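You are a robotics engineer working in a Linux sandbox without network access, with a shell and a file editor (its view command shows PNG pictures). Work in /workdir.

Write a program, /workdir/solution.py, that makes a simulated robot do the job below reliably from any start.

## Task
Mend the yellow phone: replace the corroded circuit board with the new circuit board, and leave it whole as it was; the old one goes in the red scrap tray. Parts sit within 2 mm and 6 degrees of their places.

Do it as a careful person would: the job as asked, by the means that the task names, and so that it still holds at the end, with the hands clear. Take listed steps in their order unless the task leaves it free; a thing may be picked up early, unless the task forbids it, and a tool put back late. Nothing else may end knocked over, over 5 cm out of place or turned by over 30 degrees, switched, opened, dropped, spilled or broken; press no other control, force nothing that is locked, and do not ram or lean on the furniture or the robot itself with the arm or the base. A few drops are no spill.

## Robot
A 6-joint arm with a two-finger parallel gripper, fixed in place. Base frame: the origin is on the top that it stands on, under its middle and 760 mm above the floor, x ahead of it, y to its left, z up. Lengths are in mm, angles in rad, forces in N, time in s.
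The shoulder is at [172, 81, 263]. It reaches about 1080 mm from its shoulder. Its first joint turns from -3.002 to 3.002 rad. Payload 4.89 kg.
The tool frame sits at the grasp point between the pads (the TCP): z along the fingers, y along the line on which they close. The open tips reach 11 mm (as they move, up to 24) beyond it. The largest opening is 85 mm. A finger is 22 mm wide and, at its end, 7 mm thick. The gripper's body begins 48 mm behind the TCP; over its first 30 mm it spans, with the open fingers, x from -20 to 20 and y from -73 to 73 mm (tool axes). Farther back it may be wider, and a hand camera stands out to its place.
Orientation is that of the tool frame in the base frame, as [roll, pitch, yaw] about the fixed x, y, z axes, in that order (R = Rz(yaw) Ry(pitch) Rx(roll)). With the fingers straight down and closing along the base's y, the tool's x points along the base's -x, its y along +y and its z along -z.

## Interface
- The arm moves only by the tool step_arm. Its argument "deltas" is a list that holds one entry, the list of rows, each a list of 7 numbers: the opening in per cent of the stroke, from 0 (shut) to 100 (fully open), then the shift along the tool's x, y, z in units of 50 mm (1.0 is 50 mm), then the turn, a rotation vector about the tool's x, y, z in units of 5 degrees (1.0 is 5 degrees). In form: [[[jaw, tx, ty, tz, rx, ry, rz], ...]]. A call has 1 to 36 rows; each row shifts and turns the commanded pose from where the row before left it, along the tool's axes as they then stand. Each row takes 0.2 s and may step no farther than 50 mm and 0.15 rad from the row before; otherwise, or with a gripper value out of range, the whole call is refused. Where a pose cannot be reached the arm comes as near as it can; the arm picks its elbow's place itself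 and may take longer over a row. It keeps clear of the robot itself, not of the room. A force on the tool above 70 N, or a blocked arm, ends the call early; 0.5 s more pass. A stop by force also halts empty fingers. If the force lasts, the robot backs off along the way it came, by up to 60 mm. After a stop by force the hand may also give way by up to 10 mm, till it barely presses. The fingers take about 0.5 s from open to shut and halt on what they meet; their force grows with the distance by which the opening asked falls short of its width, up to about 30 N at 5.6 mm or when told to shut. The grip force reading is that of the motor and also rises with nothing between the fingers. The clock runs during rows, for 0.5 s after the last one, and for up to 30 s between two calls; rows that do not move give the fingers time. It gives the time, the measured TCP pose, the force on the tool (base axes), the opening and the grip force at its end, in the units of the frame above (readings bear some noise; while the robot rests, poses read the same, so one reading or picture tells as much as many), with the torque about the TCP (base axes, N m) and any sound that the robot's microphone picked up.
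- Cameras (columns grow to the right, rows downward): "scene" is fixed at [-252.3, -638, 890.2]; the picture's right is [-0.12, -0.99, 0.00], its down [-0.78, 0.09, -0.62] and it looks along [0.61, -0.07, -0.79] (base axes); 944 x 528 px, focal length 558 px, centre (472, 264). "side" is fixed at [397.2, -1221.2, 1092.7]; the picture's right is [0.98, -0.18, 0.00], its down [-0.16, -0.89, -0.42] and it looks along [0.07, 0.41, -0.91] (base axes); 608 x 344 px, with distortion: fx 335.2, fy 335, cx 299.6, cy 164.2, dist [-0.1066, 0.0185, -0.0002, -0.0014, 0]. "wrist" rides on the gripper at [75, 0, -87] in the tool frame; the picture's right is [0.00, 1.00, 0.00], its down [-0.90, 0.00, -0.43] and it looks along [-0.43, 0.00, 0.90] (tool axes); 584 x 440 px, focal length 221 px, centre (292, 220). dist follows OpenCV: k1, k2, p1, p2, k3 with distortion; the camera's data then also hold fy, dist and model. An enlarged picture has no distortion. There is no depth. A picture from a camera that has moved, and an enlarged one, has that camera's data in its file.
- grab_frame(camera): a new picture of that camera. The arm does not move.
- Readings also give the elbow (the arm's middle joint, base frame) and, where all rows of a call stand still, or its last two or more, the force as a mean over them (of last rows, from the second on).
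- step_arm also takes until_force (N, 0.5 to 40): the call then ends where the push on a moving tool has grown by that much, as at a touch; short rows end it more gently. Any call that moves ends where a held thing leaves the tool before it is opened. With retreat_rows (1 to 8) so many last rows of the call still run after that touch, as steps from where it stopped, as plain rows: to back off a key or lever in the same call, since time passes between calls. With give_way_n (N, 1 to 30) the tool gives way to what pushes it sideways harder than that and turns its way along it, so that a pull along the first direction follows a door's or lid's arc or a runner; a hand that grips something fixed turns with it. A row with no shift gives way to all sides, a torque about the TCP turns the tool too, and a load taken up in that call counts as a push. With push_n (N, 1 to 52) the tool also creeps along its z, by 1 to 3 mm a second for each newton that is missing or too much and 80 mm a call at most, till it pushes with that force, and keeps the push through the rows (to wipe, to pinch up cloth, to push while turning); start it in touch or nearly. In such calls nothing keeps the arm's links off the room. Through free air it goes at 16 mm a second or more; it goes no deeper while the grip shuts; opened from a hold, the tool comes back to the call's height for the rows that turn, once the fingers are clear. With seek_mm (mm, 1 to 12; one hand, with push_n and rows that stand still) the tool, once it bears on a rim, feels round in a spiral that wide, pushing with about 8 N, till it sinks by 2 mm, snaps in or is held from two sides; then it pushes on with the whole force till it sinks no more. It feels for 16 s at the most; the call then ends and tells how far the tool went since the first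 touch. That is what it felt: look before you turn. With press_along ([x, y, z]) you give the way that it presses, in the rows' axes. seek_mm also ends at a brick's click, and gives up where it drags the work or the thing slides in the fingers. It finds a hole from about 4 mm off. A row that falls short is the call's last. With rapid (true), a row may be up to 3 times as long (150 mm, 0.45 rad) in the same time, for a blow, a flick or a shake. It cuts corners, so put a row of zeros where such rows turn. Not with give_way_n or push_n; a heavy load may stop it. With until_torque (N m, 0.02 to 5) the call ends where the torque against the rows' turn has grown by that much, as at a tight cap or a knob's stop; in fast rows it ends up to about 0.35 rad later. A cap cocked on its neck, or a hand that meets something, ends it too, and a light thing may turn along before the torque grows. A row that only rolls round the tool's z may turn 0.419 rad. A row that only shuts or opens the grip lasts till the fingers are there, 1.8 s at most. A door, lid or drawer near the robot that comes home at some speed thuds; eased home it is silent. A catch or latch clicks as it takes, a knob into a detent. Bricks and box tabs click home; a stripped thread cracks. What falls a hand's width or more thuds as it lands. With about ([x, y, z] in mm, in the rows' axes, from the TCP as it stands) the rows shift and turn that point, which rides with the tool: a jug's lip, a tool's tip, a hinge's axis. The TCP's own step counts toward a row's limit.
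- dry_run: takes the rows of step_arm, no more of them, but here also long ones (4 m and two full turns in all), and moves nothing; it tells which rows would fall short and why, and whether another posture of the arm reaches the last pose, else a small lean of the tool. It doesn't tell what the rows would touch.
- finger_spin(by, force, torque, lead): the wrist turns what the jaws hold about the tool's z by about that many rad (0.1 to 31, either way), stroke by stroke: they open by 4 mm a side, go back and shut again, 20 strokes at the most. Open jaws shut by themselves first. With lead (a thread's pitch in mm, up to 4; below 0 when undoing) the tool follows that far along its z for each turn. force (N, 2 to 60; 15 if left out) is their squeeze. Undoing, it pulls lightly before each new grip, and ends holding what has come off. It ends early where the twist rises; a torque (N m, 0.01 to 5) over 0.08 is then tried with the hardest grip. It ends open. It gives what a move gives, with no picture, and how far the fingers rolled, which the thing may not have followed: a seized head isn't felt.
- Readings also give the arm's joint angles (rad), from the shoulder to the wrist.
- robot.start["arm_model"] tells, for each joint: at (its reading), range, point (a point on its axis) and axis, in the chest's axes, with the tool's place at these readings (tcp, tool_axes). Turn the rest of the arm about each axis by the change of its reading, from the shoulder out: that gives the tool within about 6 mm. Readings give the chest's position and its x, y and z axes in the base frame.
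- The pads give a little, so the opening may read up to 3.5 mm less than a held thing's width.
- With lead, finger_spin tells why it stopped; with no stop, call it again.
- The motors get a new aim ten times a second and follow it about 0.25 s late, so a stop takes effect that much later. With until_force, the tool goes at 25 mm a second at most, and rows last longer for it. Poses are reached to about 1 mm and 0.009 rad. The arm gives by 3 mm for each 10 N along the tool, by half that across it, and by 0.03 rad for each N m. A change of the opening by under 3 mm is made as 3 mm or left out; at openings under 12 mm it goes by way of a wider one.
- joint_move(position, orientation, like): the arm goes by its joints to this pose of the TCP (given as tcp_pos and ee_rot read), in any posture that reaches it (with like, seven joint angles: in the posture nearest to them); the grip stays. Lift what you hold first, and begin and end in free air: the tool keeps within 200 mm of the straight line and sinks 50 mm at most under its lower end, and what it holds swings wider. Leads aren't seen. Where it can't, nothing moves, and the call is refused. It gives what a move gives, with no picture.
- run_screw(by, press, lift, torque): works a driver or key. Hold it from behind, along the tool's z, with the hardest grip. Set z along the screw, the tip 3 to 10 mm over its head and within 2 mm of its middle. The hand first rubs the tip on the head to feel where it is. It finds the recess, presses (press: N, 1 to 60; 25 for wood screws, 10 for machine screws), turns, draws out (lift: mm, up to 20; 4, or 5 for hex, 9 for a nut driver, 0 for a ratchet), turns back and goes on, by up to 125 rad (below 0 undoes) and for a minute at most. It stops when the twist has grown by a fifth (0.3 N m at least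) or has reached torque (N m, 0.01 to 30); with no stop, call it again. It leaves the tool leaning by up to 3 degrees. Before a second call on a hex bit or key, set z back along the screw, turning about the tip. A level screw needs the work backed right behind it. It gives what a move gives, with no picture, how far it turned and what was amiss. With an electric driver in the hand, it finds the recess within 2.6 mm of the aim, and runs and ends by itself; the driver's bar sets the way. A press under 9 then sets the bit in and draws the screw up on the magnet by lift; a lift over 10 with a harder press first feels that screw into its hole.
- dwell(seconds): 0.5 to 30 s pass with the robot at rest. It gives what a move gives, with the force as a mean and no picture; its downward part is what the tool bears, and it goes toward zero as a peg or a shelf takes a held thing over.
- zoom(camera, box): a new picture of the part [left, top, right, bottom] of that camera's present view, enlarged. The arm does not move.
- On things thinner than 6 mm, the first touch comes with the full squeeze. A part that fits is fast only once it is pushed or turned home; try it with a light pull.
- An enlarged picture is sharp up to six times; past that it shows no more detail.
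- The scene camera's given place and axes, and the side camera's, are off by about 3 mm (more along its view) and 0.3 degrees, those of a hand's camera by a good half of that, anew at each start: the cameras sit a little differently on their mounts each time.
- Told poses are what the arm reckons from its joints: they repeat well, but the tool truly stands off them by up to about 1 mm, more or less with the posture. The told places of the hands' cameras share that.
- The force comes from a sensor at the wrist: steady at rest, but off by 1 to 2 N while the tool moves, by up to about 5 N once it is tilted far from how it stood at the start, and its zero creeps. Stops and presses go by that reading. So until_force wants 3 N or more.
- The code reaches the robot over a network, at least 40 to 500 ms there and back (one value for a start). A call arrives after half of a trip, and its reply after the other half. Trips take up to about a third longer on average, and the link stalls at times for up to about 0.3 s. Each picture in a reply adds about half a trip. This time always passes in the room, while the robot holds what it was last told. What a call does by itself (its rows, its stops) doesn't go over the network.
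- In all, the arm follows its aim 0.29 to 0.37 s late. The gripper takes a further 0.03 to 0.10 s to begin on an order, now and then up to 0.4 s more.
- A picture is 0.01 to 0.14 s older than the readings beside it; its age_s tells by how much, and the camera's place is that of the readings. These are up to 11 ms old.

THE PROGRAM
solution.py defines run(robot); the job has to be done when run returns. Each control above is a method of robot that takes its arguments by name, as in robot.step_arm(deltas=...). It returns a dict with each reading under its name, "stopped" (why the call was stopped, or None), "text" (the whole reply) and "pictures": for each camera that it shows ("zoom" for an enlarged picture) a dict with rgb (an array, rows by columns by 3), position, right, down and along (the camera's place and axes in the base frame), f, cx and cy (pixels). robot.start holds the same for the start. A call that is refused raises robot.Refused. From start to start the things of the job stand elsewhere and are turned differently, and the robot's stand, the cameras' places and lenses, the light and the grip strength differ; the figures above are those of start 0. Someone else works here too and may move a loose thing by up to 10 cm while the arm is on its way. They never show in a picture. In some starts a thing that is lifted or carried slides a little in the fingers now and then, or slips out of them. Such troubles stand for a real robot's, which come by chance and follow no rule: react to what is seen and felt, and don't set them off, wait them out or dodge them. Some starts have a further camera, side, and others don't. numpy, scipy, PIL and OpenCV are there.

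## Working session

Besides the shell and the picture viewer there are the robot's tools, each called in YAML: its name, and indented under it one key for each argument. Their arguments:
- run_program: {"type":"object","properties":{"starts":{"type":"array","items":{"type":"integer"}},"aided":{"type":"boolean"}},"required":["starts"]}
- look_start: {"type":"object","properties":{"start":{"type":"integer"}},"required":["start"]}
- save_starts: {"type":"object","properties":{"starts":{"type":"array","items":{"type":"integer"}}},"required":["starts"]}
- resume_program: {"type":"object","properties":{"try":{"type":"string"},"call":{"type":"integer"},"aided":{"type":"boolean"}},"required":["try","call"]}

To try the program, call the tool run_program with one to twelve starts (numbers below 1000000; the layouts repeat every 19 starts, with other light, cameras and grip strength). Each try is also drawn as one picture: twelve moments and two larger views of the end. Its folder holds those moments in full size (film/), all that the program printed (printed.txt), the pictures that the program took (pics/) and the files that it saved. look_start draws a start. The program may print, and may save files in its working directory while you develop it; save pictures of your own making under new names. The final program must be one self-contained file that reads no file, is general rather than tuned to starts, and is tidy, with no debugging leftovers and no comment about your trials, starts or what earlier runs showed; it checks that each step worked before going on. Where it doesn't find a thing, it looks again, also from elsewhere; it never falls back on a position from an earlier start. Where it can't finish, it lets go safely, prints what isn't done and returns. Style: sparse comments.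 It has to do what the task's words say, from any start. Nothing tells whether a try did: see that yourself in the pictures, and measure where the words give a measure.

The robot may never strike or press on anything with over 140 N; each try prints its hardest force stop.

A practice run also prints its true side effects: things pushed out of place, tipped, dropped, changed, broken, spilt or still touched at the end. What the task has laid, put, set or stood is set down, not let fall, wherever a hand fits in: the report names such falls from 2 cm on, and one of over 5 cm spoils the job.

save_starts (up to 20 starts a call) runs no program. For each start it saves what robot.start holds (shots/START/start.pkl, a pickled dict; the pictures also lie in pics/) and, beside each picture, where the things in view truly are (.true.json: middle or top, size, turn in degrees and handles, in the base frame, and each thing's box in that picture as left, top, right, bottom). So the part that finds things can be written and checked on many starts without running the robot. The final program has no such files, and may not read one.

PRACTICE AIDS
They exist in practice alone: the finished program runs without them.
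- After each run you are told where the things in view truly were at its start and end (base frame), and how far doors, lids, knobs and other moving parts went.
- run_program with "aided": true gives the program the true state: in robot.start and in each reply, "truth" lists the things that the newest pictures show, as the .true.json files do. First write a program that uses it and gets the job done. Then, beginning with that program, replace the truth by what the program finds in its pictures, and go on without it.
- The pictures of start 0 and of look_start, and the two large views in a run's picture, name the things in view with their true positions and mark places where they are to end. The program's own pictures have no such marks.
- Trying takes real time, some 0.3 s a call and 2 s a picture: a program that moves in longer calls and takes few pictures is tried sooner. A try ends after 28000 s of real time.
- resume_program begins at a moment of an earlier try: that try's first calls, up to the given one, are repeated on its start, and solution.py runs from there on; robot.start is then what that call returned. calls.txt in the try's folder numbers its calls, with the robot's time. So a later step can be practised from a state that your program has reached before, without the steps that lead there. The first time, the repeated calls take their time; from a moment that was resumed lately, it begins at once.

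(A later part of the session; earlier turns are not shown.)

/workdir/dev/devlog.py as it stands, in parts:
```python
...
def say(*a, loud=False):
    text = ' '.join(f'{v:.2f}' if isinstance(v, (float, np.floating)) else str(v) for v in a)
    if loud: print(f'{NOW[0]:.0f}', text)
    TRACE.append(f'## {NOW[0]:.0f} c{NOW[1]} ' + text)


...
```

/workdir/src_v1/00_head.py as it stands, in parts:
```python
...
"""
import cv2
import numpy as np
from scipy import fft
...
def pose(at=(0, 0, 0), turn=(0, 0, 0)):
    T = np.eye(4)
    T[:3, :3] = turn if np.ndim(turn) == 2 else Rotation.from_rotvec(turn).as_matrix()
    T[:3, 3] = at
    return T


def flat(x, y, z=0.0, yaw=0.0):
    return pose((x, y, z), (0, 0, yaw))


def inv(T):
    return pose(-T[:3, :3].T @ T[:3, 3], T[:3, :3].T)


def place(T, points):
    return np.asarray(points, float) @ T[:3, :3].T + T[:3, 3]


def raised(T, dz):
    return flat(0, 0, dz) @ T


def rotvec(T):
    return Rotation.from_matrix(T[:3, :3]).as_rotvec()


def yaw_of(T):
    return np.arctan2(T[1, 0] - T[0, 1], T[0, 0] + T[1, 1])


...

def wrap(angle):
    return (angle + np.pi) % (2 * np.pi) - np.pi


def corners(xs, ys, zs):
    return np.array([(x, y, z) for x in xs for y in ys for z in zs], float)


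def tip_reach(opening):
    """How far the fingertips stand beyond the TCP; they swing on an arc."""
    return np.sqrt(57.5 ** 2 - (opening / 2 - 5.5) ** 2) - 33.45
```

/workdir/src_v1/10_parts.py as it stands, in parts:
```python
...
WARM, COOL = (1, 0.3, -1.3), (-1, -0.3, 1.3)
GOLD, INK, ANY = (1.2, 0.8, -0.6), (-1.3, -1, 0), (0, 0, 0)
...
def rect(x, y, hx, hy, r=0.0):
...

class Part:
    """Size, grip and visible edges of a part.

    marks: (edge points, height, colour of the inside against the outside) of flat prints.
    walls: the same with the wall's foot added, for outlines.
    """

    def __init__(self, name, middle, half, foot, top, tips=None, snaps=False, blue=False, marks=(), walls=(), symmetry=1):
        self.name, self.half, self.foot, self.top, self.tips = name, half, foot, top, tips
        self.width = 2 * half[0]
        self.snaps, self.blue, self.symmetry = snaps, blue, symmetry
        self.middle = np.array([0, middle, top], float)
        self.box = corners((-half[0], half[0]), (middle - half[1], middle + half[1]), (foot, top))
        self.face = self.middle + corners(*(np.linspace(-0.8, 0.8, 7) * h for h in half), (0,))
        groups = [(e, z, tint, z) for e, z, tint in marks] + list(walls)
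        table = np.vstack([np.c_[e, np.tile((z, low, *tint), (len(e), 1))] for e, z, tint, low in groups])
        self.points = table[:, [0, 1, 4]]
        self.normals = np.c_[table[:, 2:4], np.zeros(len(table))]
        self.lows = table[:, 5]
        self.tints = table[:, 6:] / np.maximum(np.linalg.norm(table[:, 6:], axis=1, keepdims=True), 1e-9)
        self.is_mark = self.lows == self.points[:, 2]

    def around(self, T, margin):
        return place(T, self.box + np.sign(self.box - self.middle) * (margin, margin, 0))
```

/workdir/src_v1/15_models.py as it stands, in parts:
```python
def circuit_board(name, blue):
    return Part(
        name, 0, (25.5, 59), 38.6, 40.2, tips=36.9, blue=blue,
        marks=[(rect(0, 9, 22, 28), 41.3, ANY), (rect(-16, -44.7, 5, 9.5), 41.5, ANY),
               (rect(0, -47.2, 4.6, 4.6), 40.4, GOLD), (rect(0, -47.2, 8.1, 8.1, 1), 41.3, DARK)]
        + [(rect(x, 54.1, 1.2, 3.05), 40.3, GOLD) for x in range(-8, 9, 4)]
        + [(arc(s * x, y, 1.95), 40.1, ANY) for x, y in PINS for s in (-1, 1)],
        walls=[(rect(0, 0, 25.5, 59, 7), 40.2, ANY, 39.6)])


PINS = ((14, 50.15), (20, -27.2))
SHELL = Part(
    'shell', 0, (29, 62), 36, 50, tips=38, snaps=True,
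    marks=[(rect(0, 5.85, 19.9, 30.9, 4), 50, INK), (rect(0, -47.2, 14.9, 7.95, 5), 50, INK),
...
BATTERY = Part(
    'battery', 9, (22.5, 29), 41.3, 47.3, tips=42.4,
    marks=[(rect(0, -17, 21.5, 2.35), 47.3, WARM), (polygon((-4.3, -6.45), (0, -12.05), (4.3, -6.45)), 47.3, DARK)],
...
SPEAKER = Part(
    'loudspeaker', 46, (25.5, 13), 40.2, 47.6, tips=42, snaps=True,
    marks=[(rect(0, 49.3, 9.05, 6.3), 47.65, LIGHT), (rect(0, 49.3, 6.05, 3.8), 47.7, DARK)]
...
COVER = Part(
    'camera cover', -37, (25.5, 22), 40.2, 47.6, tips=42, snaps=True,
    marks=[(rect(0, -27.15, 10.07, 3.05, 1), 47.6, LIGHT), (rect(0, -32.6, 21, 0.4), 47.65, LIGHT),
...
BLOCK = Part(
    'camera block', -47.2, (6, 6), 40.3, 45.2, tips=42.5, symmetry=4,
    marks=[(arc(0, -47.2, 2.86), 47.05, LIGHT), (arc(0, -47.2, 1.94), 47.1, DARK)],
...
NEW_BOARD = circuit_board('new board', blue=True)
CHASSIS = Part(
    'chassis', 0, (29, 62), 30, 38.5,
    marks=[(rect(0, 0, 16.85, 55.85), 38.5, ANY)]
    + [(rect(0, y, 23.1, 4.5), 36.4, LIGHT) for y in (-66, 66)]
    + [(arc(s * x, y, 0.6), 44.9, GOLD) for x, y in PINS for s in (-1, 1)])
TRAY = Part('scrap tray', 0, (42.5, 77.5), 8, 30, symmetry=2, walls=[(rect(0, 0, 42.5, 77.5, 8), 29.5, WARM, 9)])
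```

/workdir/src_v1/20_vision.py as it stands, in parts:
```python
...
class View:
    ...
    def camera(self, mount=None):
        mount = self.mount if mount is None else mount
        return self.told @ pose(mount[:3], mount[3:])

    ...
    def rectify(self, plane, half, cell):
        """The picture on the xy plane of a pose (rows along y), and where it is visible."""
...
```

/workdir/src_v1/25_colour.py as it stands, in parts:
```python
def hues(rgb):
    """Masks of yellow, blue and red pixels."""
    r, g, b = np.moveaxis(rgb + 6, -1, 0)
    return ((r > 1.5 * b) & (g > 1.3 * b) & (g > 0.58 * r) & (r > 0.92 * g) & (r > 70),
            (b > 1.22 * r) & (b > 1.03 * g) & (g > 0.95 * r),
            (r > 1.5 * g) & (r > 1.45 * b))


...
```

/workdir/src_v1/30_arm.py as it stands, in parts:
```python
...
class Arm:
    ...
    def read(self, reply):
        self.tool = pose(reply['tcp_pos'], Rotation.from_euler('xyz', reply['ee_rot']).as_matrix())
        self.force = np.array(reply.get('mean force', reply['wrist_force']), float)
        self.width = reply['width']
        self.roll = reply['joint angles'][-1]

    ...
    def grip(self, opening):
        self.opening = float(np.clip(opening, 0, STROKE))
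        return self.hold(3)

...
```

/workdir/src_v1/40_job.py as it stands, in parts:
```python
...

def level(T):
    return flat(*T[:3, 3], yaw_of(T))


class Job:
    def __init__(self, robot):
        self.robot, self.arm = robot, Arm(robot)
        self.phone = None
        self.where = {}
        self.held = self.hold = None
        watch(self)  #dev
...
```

View /tmp/m.png

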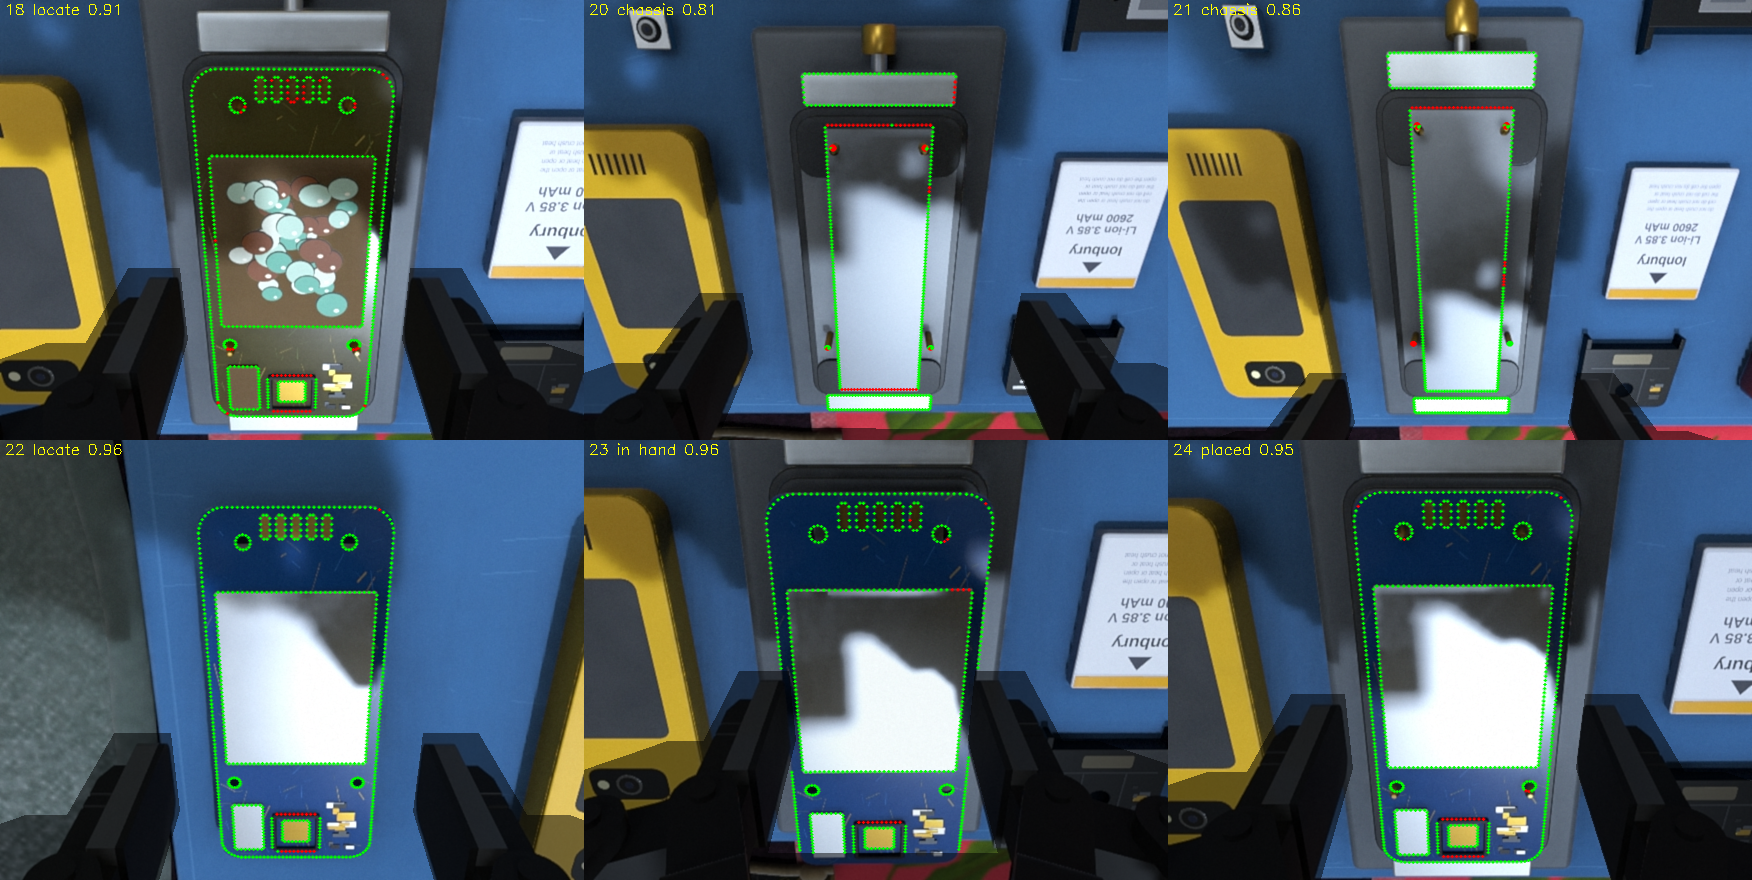

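```bash
cd /workdir; python - <<'EOF'
import re
p='src/00_head.py'; s=open(p).read()
s=s.replace('''import cv2
import numpy as np''','''from collections import namedtuple

import cv2
import numpy as np''')
s=s.replace('''def raised(T, dz):''','''def unit(vector):
    return vector / np.linalg.norm(vector)


def raised(T, dz):''')
s=s.replace('''def wrap(angle):''','''def level(T):
    return flat(*T[:3, 3], yaw_of(T))


def turned(T, point, turn):
    """T turned about a point and by a rotation vector, both in its own axes."""
    return T @ pose(point, turn) @ pose(-np.asarray(point))


def wrap(angle):''')
s=s.replace('''def tip_reach(opening):''','''def lattice(box, step):
    """Points that fill a box."""
    return corners(*(np.linspace(a, b, int(np.ceil((b - a) / step)) + 1) for a, b in zip(box.min(0), box.max(0))))


def tip_reach(opening):''')
open(p,'w').write(s)

p='src/10_parts.py'; s=open(p).read()
old=s[s.index('class Part:'):s.index('        groups = [(e, z, tint, z)')]
new='''class Part:
    """Size, grips and visible edges of a thing.

    tips: height of the fingertips in the usual grip.
    sides: y range of the straight long sides. ends: y of the ends, if the jaws span them.
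    marks: (edge points, height, colour of the inside against the outside) of flat prints.
    walls: the same with the wall's foot added, for outlines.
    solids: (half width, y range, top) of the boxes that it is made of, if more than one.
    """

    def __init__(self, name, middle, half, foot, top, tips=None, sides=None, ends=None, snaps=False, blue=False,
                 symmetry=1, marks=(), walls=(), solids=()):
        self.name, self.half, self.foot, self.top, self.tips = name, half, foot, top, tips
        self.width, self.size = 2 * half[0], np.hypot(*half)
        self.sides, self.ends, self.snaps, self.blue, self.symmetry = sides, ends, snaps, blue, symmetry
        self.middle = np.array([0, middle, top], float)
        self.centre = np.array([0, middle, (foot + top) / 2])
        self.box = corners((-half[0], half[0]), (middle - half[1], middle + half[1]), (foot, top))
        self.solids = [corners((-x, x), ys, (foot, z)) for x, ys, z in solids] or [self.box]
        self.body = lattice(self.box, min(4, self.size / 4))
        self.face = self.middle + corners(*(np.linspace(-0.8, 0.8, 7) * h for h in half), (0,))
        self.looks = [(self, np.eye(4))]
'''
s=s.replace(old,new)
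s=s.replace('''        return place(T, self.box + np.sign(self.box - self.middle) * (margin, margin, 0))
''','''        return place(T, self.box + np.sign(self.box - self.middle) * (margin, margin, 0))

    def laid(self, T, height):
        """The pose nearest to T in which the part lies level at that height."""
        return flat(*place(T, self.centre)[:2], height - self.foot, yaw_of(T)) @ flat(0, -self.middle[1])

    def apart(self, A, B):
        """Shift of the middle in A's axes, and the angle, from one pose to another."""
        step = inv(A) @ B
        return place(step, self.centre) - self.centre, np.linalg.norm(rotvec(step))
''')
open(p,'w').write(s)

p='src/15_models.py'; s=open(p).read()
s=s.replace("38.6, 40.2, tips=36.9, blue=blue","38.6, 40.2, tips=36.9, sides=(-52, 52), blue=blue")
s=s.replace("36, 50, tips=38, snaps=True","36, 50, tips=38, sides=(-53, 53), snaps=True")
s=s.replace("41.3, 47.3, tips=42.4,","41.3, 47.3, tips=42.4, sides=(-20, 38), ends=(-20, 38),")
s=s.replace("(25.5, 13), 40.2, 47.6, tips=42, snaps=True","(25.5, 13), 40.2, 47.6, tips=42, sides=(33, 52), ends=(39, 59), snaps=True")
s=s.replace("(25.5, 22), 40.2, 47.6, tips=42, snaps=True","(25.5, 22), 40.2, 47.6, tips=42, sides=(-52, -15), ends=(-59, -21.1), snaps=True")
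s=s.replace("40.3, 45.2, tips=42.5, symmetry=4","40.3, 45.2, tips=42.5, sides=(-53.2, -41.2), ends=(-53.2, -41.2), symmetry=4")
s=s[:s.index('CHASSIS = Part(')]+'''CHASSIS = Part(
    'phone', 0, (29, 62), 8, 38.5, symmetry=2, marks=[(rect(0, 0, 16.85, 55.85), 38.5, ANY)],
    solids=[(42.5, (-85, 85), 20), (23, (-70.5, 70.5), 36.4), (7, (70, 94), 36), (29, (-62, 62), 36), (17, (-56, 56), 38.5)])
CHASSIS.solids += [corners((s * x - 1.5, s * x + 1.5), (y - 1.5, y + 1.5), (36, 44.9)) for x, y in PINS for s in (-1, 1)]
TRAY = Part(
    'scrap tray', 0, (42.5, 77.5), 8, 30, symmetry=2, walls=[(rect(0, 0, 42.5, 77.5, 8), 29.5, WARM, 9)],
    solids=[(42.5, (-77.5, 77.5), 12), (42.5, (-77.5, -75), 30), (42.5, (75, 77.5), 30)])
TRAY.solids += [corners((s * 40, s * 42.5), (-77.5, 77.5), (8, 30)) for s in (-1, 1)]
RISERS = [corners((-13, 13), (y - 3, y + 3), (30, 38.6)) for y in (-20, 20)]

'''
open(p,'w').write(s)
EOF
cat > src/35_bench.py <<'EOF'
# ---------------------------------------------------------------- planning

MAT, TRAY_FLOOR, RISER_TOP = 8.0, 12.0, 15.0
MAT_SIZE = (500, 230)
UPRIGHT = np.array([[0, 1, 0], [1, 0, 0], [0, 0, -1.0]])
DOWN = np.array([0, 0, -1.0])
MAX_LEAN = 0.7
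PUSH_OPENING = 14.0

Grasp = namedtuple('Grasp', 'hand width opening usual')


def hand_points(opening):
    """Points on the underside of the fingers, the gripper's body and its camera."""
    half, tip = opening / 2, tip_reach(opening)
    fingers = [corners(np.linspace(-x, x, 3 if back else 7), s * (half + np.linspace(0, y, 3)), (tip - back,))
               for back, x, y in ((0, 11.5, 8.5), (8, 12, 11.5), (16, 12, 14), (32, 15, 20), (52, 21, 35)) for s in (-1, 1)]
    body = [corners(xs, np.linspace(-y, y, 7), (z,)) for xs, y, z in (((-45, 38), 75, -55), ((60, 100), 45, -70))]
    return np.vstack(fingers + body)


def top_of(box, T, x, y):
    """Height of a posed box over the points (x, y), zero beside it."""
    start, up = place(inv(T), np.stack([x, y, 0 * x], -1)), T[2, :3] + 1e-9
    a, b = (box.min(0) - start) / up, (box.max(0) - start) / up
    low, high = np.minimum(a, b).max(-1), np.maximum(a, b).min(-1)
    return np.where(low < high, high, 0)


class Bench:
    """Where everything is. Maps have cells of 1 mm in the frame in which the phone was first found."""
    HALF = (400, 250)

    def __init__(self, phone, parts):
        self.frame = phone
        self.where = {thing: phone for thing in [CHASSIS] + parts}
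        self.stand = None
        self.x, self.y = np.meshgrid(*(np.arange(-h, h + 1.0) for h in self.HALF))
        self.blue = np.zeros(self.x.shape, bool)
        self.mat = np.ones(self.x.shape, bool)

    def add_view(self, view):
        image, seen, _, _ = view.rectify(raised(self.frame, MAT), self.HALF, 1.0)
        self.blue |= cv2.morphologyEx((hues(image)[1] & seen).astype(np.uint8), cv2.MORPH_CLOSE, np.ones((7, 7), np.uint8)) > 0
        within, around = (cv2.boxFilter(self.blue.astype(np.float32), -1, (MAT_SIZE[0] + k, MAT_SIZE[1] + k), normalize=False,
                                        borderType=cv2.BORDER_CONSTANT) for k in (1, 13))
        best = (2 * within - around).argmax()
        self.mat = (np.abs(self.x - self.x.flat[best]) <= MAT_SIZE[0] / 2) & (np.abs(self.y - self.y.flat[best]) <= MAT_SIZE[1] / 2)

    def solids(self, without=None):
        fixed = [] if self.stand is None else [(self.stand, box) for box in RISERS]
        return fixed + [(T, box) for thing, T in self.where.items() if thing is not without for box in thing.solids]

    def highest(self, without):
        return max(place(T, box)[:, 2].max() for T, box in self.solids(without))

    def cells(self, points):
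        cells = np.round(place(inv(self.frame), points)[..., :2] + self.HALF).astype(int)
        return cells[..., 1].clip(0, 2 * self.HALF[1]), cells[..., 0].clip(0, 2 * self.HALF[0])

    def relief(self, solids):
        heights = MAT * self.mat
        for T, box in solids:
            rows, cols = self.cells(place(T, box))
            window = np.s_[rows.min():rows.max() + 1, cols.min():cols.max() + 1]
            heights[window] = np.maximum(heights[window], top_of(box, inv(self.frame) @ T, self.x[window], self.y[window]))
        return heights

    def gauge(self, without):
        """A function that tells how high the lowest of some points stands over what lies beneath."""
        heights = self.relief(self.solids(without)) + self.frame[2, 3]
        return lambda points: (points[..., 2] - heights[self.cells(points)]).min(-1)

    def free_spot(self, part, taken):
        """A place on the mat near the part's seat with room all round, also for the fingers."""
        solids = self.solids(part) + [(T, part.box) for T in taken]
        free = self.blue & (self.relief(solids) == MAT)
        room = cv2.distanceTransform(free.astype(np.uint8), cv2.DIST_L2, 5)
        least = lambda hx, hy: cv2.erode(room, np.ones((2 * int(hy) + 1, 2 * int(hx) + 1), np.uint8), borderValue=0)
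        room = np.minimum(least(part.half[0] + 14, 12) + 6, least(*part.half))
        best = (np.hypot(self.x, 0.7 * (self.y - part.middle[1])) + 0.3 * (28 - room).clip(0) ** 2).argmin()
        say('spot', part.name, self.x.flat[best], self.y.flat[best], room.flat[best])  #dev
        return self.frame @ flat(self.x.flat[best], self.y.flat[best] - part.middle[1], MAT - part.foot)


def jaw_frames(part, T):
    """Hand poses with the jaws on two opposite walls: (pose, width, points of a wall, cost)."""
    pairs = [(0, part.width, part.middle[1], corners((0,), part.sides, (part.foot, part.top)), 0)]
    if part.ends:
        middle, half = np.mean(part.ends), min(part.half[0], 18.5)
        pairs.append((1, np.ptp(part.ends), middle, corners((-half, half), (middle,), (part.foot, part.top)), 3 / part.symmetry))
    for axis, width, middle, wall, cost in pairs:
        across = T[:3, axis]
        if abs(across[2]) > 0.8:
            continue
        down = unit(DOWN + across[2] * across)
        square = np.arctan2(np.cross(down, -T[:3, 2]) @ across, down @ -T[:3, 2])
        for pitch in {np.clip(square, -limit, limit) for limit in (MAX_LEAN, MAX_LEAN / 2, 0.06)}:
            along = Rotation.from_rotvec(pitch * across).apply(down)
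            for y in (across, -across):
                hand = pose(place(T, (0, middle, part.tips)), np.column_stack([np.cross(y, along), y, along]))
                yield hand @ pose((0, 0, -tip_reach(width))), width, wall, cost + 5 * abs(square - pitch) + abs(pitch)


def best_grasp(part, T, gauge, dislike, least_bite=12.0):
    """The best grip that leaves room for the fingers, or None. `dislike` rates a hand pose."""
    best, best_cost = None, 50
    for hand, width, wall, base_cost in jaw_frames(part, T):
        length, height = np.ptp(wall, axis=0)[:2].max(), part.top - part.foot
        slack = max(length / 2 - 8, 5)
        shifts = corners(np.linspace(-slack, slack, 13), (0,), np.arange(-6, 6.1, 0.5))
        spots = place(inv(hand) @ T, lattice(wall, min(0.8, height / 4))) - (0, 0, tip_reach(width))
        covered = (np.abs(spots[:, 0] - shifts[:, :1]) < 11) & (spots[:, 2] < shifts[:, 2:] - 1.2)
        bite = covered.mean(1) * length * height
        shifts, bite = shifts[bite >= least_bite], bite[bite >= least_bite]
        if not len(shifts):
            continue
        usual = (np.abs(shifts).max(1) < 0.1) & (base_cost < 0.9)
        costs = base_cost + dislike(hand) + np.where(usual, 0, 1 + 40 / bite + np.abs(shifts) @ (0.1, 0, 0.3))
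        for margin, penalty in ((9, 0), (6.5, 0.8), (4, 2.5)):
            spread = hand_points(width + margin)
            points = np.vstack([hand_points(width), spread, spread - (0, 0, 12)])
            total = np.where(gauge(place(hand, points + shifts[:, None])) > 0.4, costs + penalty, np.inf)
            k = total.argmin()
            if total[k] < best_cost:
                best, best_cost = Grasp(hand @ pose(shifts[k]), width, width + margin, usual[k]), total[k]
    return best


def best_push(part, T, gauge, dislike):
    """The shortest straight push after which the part can be gripped: (hand pose, shift), or None."""
    best, shortest = None, 240
    fingers, resting = hand_points(PUSH_OPENING), min(gauge(place(T, part.body)), 0)
    for axis, sign in ((1, -1), (1, 1), (0, -1), (0, 1)):
        way = unit(sign * T[:3, axis] * (1, 1, 0) + 1e-9)
        edge = place(T, part.middle - sign * part.half[axis] * np.eye(3)[axis])
        tcp = edge - 15 * way + (0, 0, tip_reach(PUSH_OPENING) - 5)
        hand = min((pose(tcp, np.column_stack([x, np.cross(DOWN, x), DOWN])) for x in (way, -way)), key=dislike)
        rise = 0.0
        for distance in range(0, shortest, 4):
            shift = distance * way
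            rise = max(rise, -gauge(place(hand, fingers) + shift))
            if rise > 4 or gauge(place(T, part.body) + shift) < resting - 1.5:
                break
            if distance % 8 == 4 and best_grasp(part, pose(shift) @ T, gauge, dislike, least_bite=24):
                best, shortest = (raised(hand, rise), shift), distance
                break
    return best


def landing(part, T, hold, width, gauge, dislike):
    """A hand pose that sets the held part down at T, or turned round on that spot; None if none has room."""
    options = []
    for yaw in (0, np.pi) + (np.pi / 2, -np.pi / 2) * (part.symmetry == 4):
        hand = turned(T, part.centre, (0, 0, yaw)) @ inv(hold)
        lean = np.arctan2(-hand[2, 0], -hand[2, 2])
        hand = turned(hand, place(hold, part.centre), (0, lean - np.clip(lean, -MAX_LEAN, MAX_LEAN), 0))
        hand = raised(hand, T[2, 3] + part.foot - place(hand @ hold, part.box)[:, 2].min())
        rise = max(0, -gauge(place(hand, hand_points(width))))
        if rise < 7:
            options.append((dislike(hand) + rise + 0.3 * abs(yaw), raised(hand, rise)))
    cost, hand = min(options, key=lambda option: option[0], default=(np.inf, None))
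    return hand if cost < 50 else None


EOF
```

```text
(no output)
```

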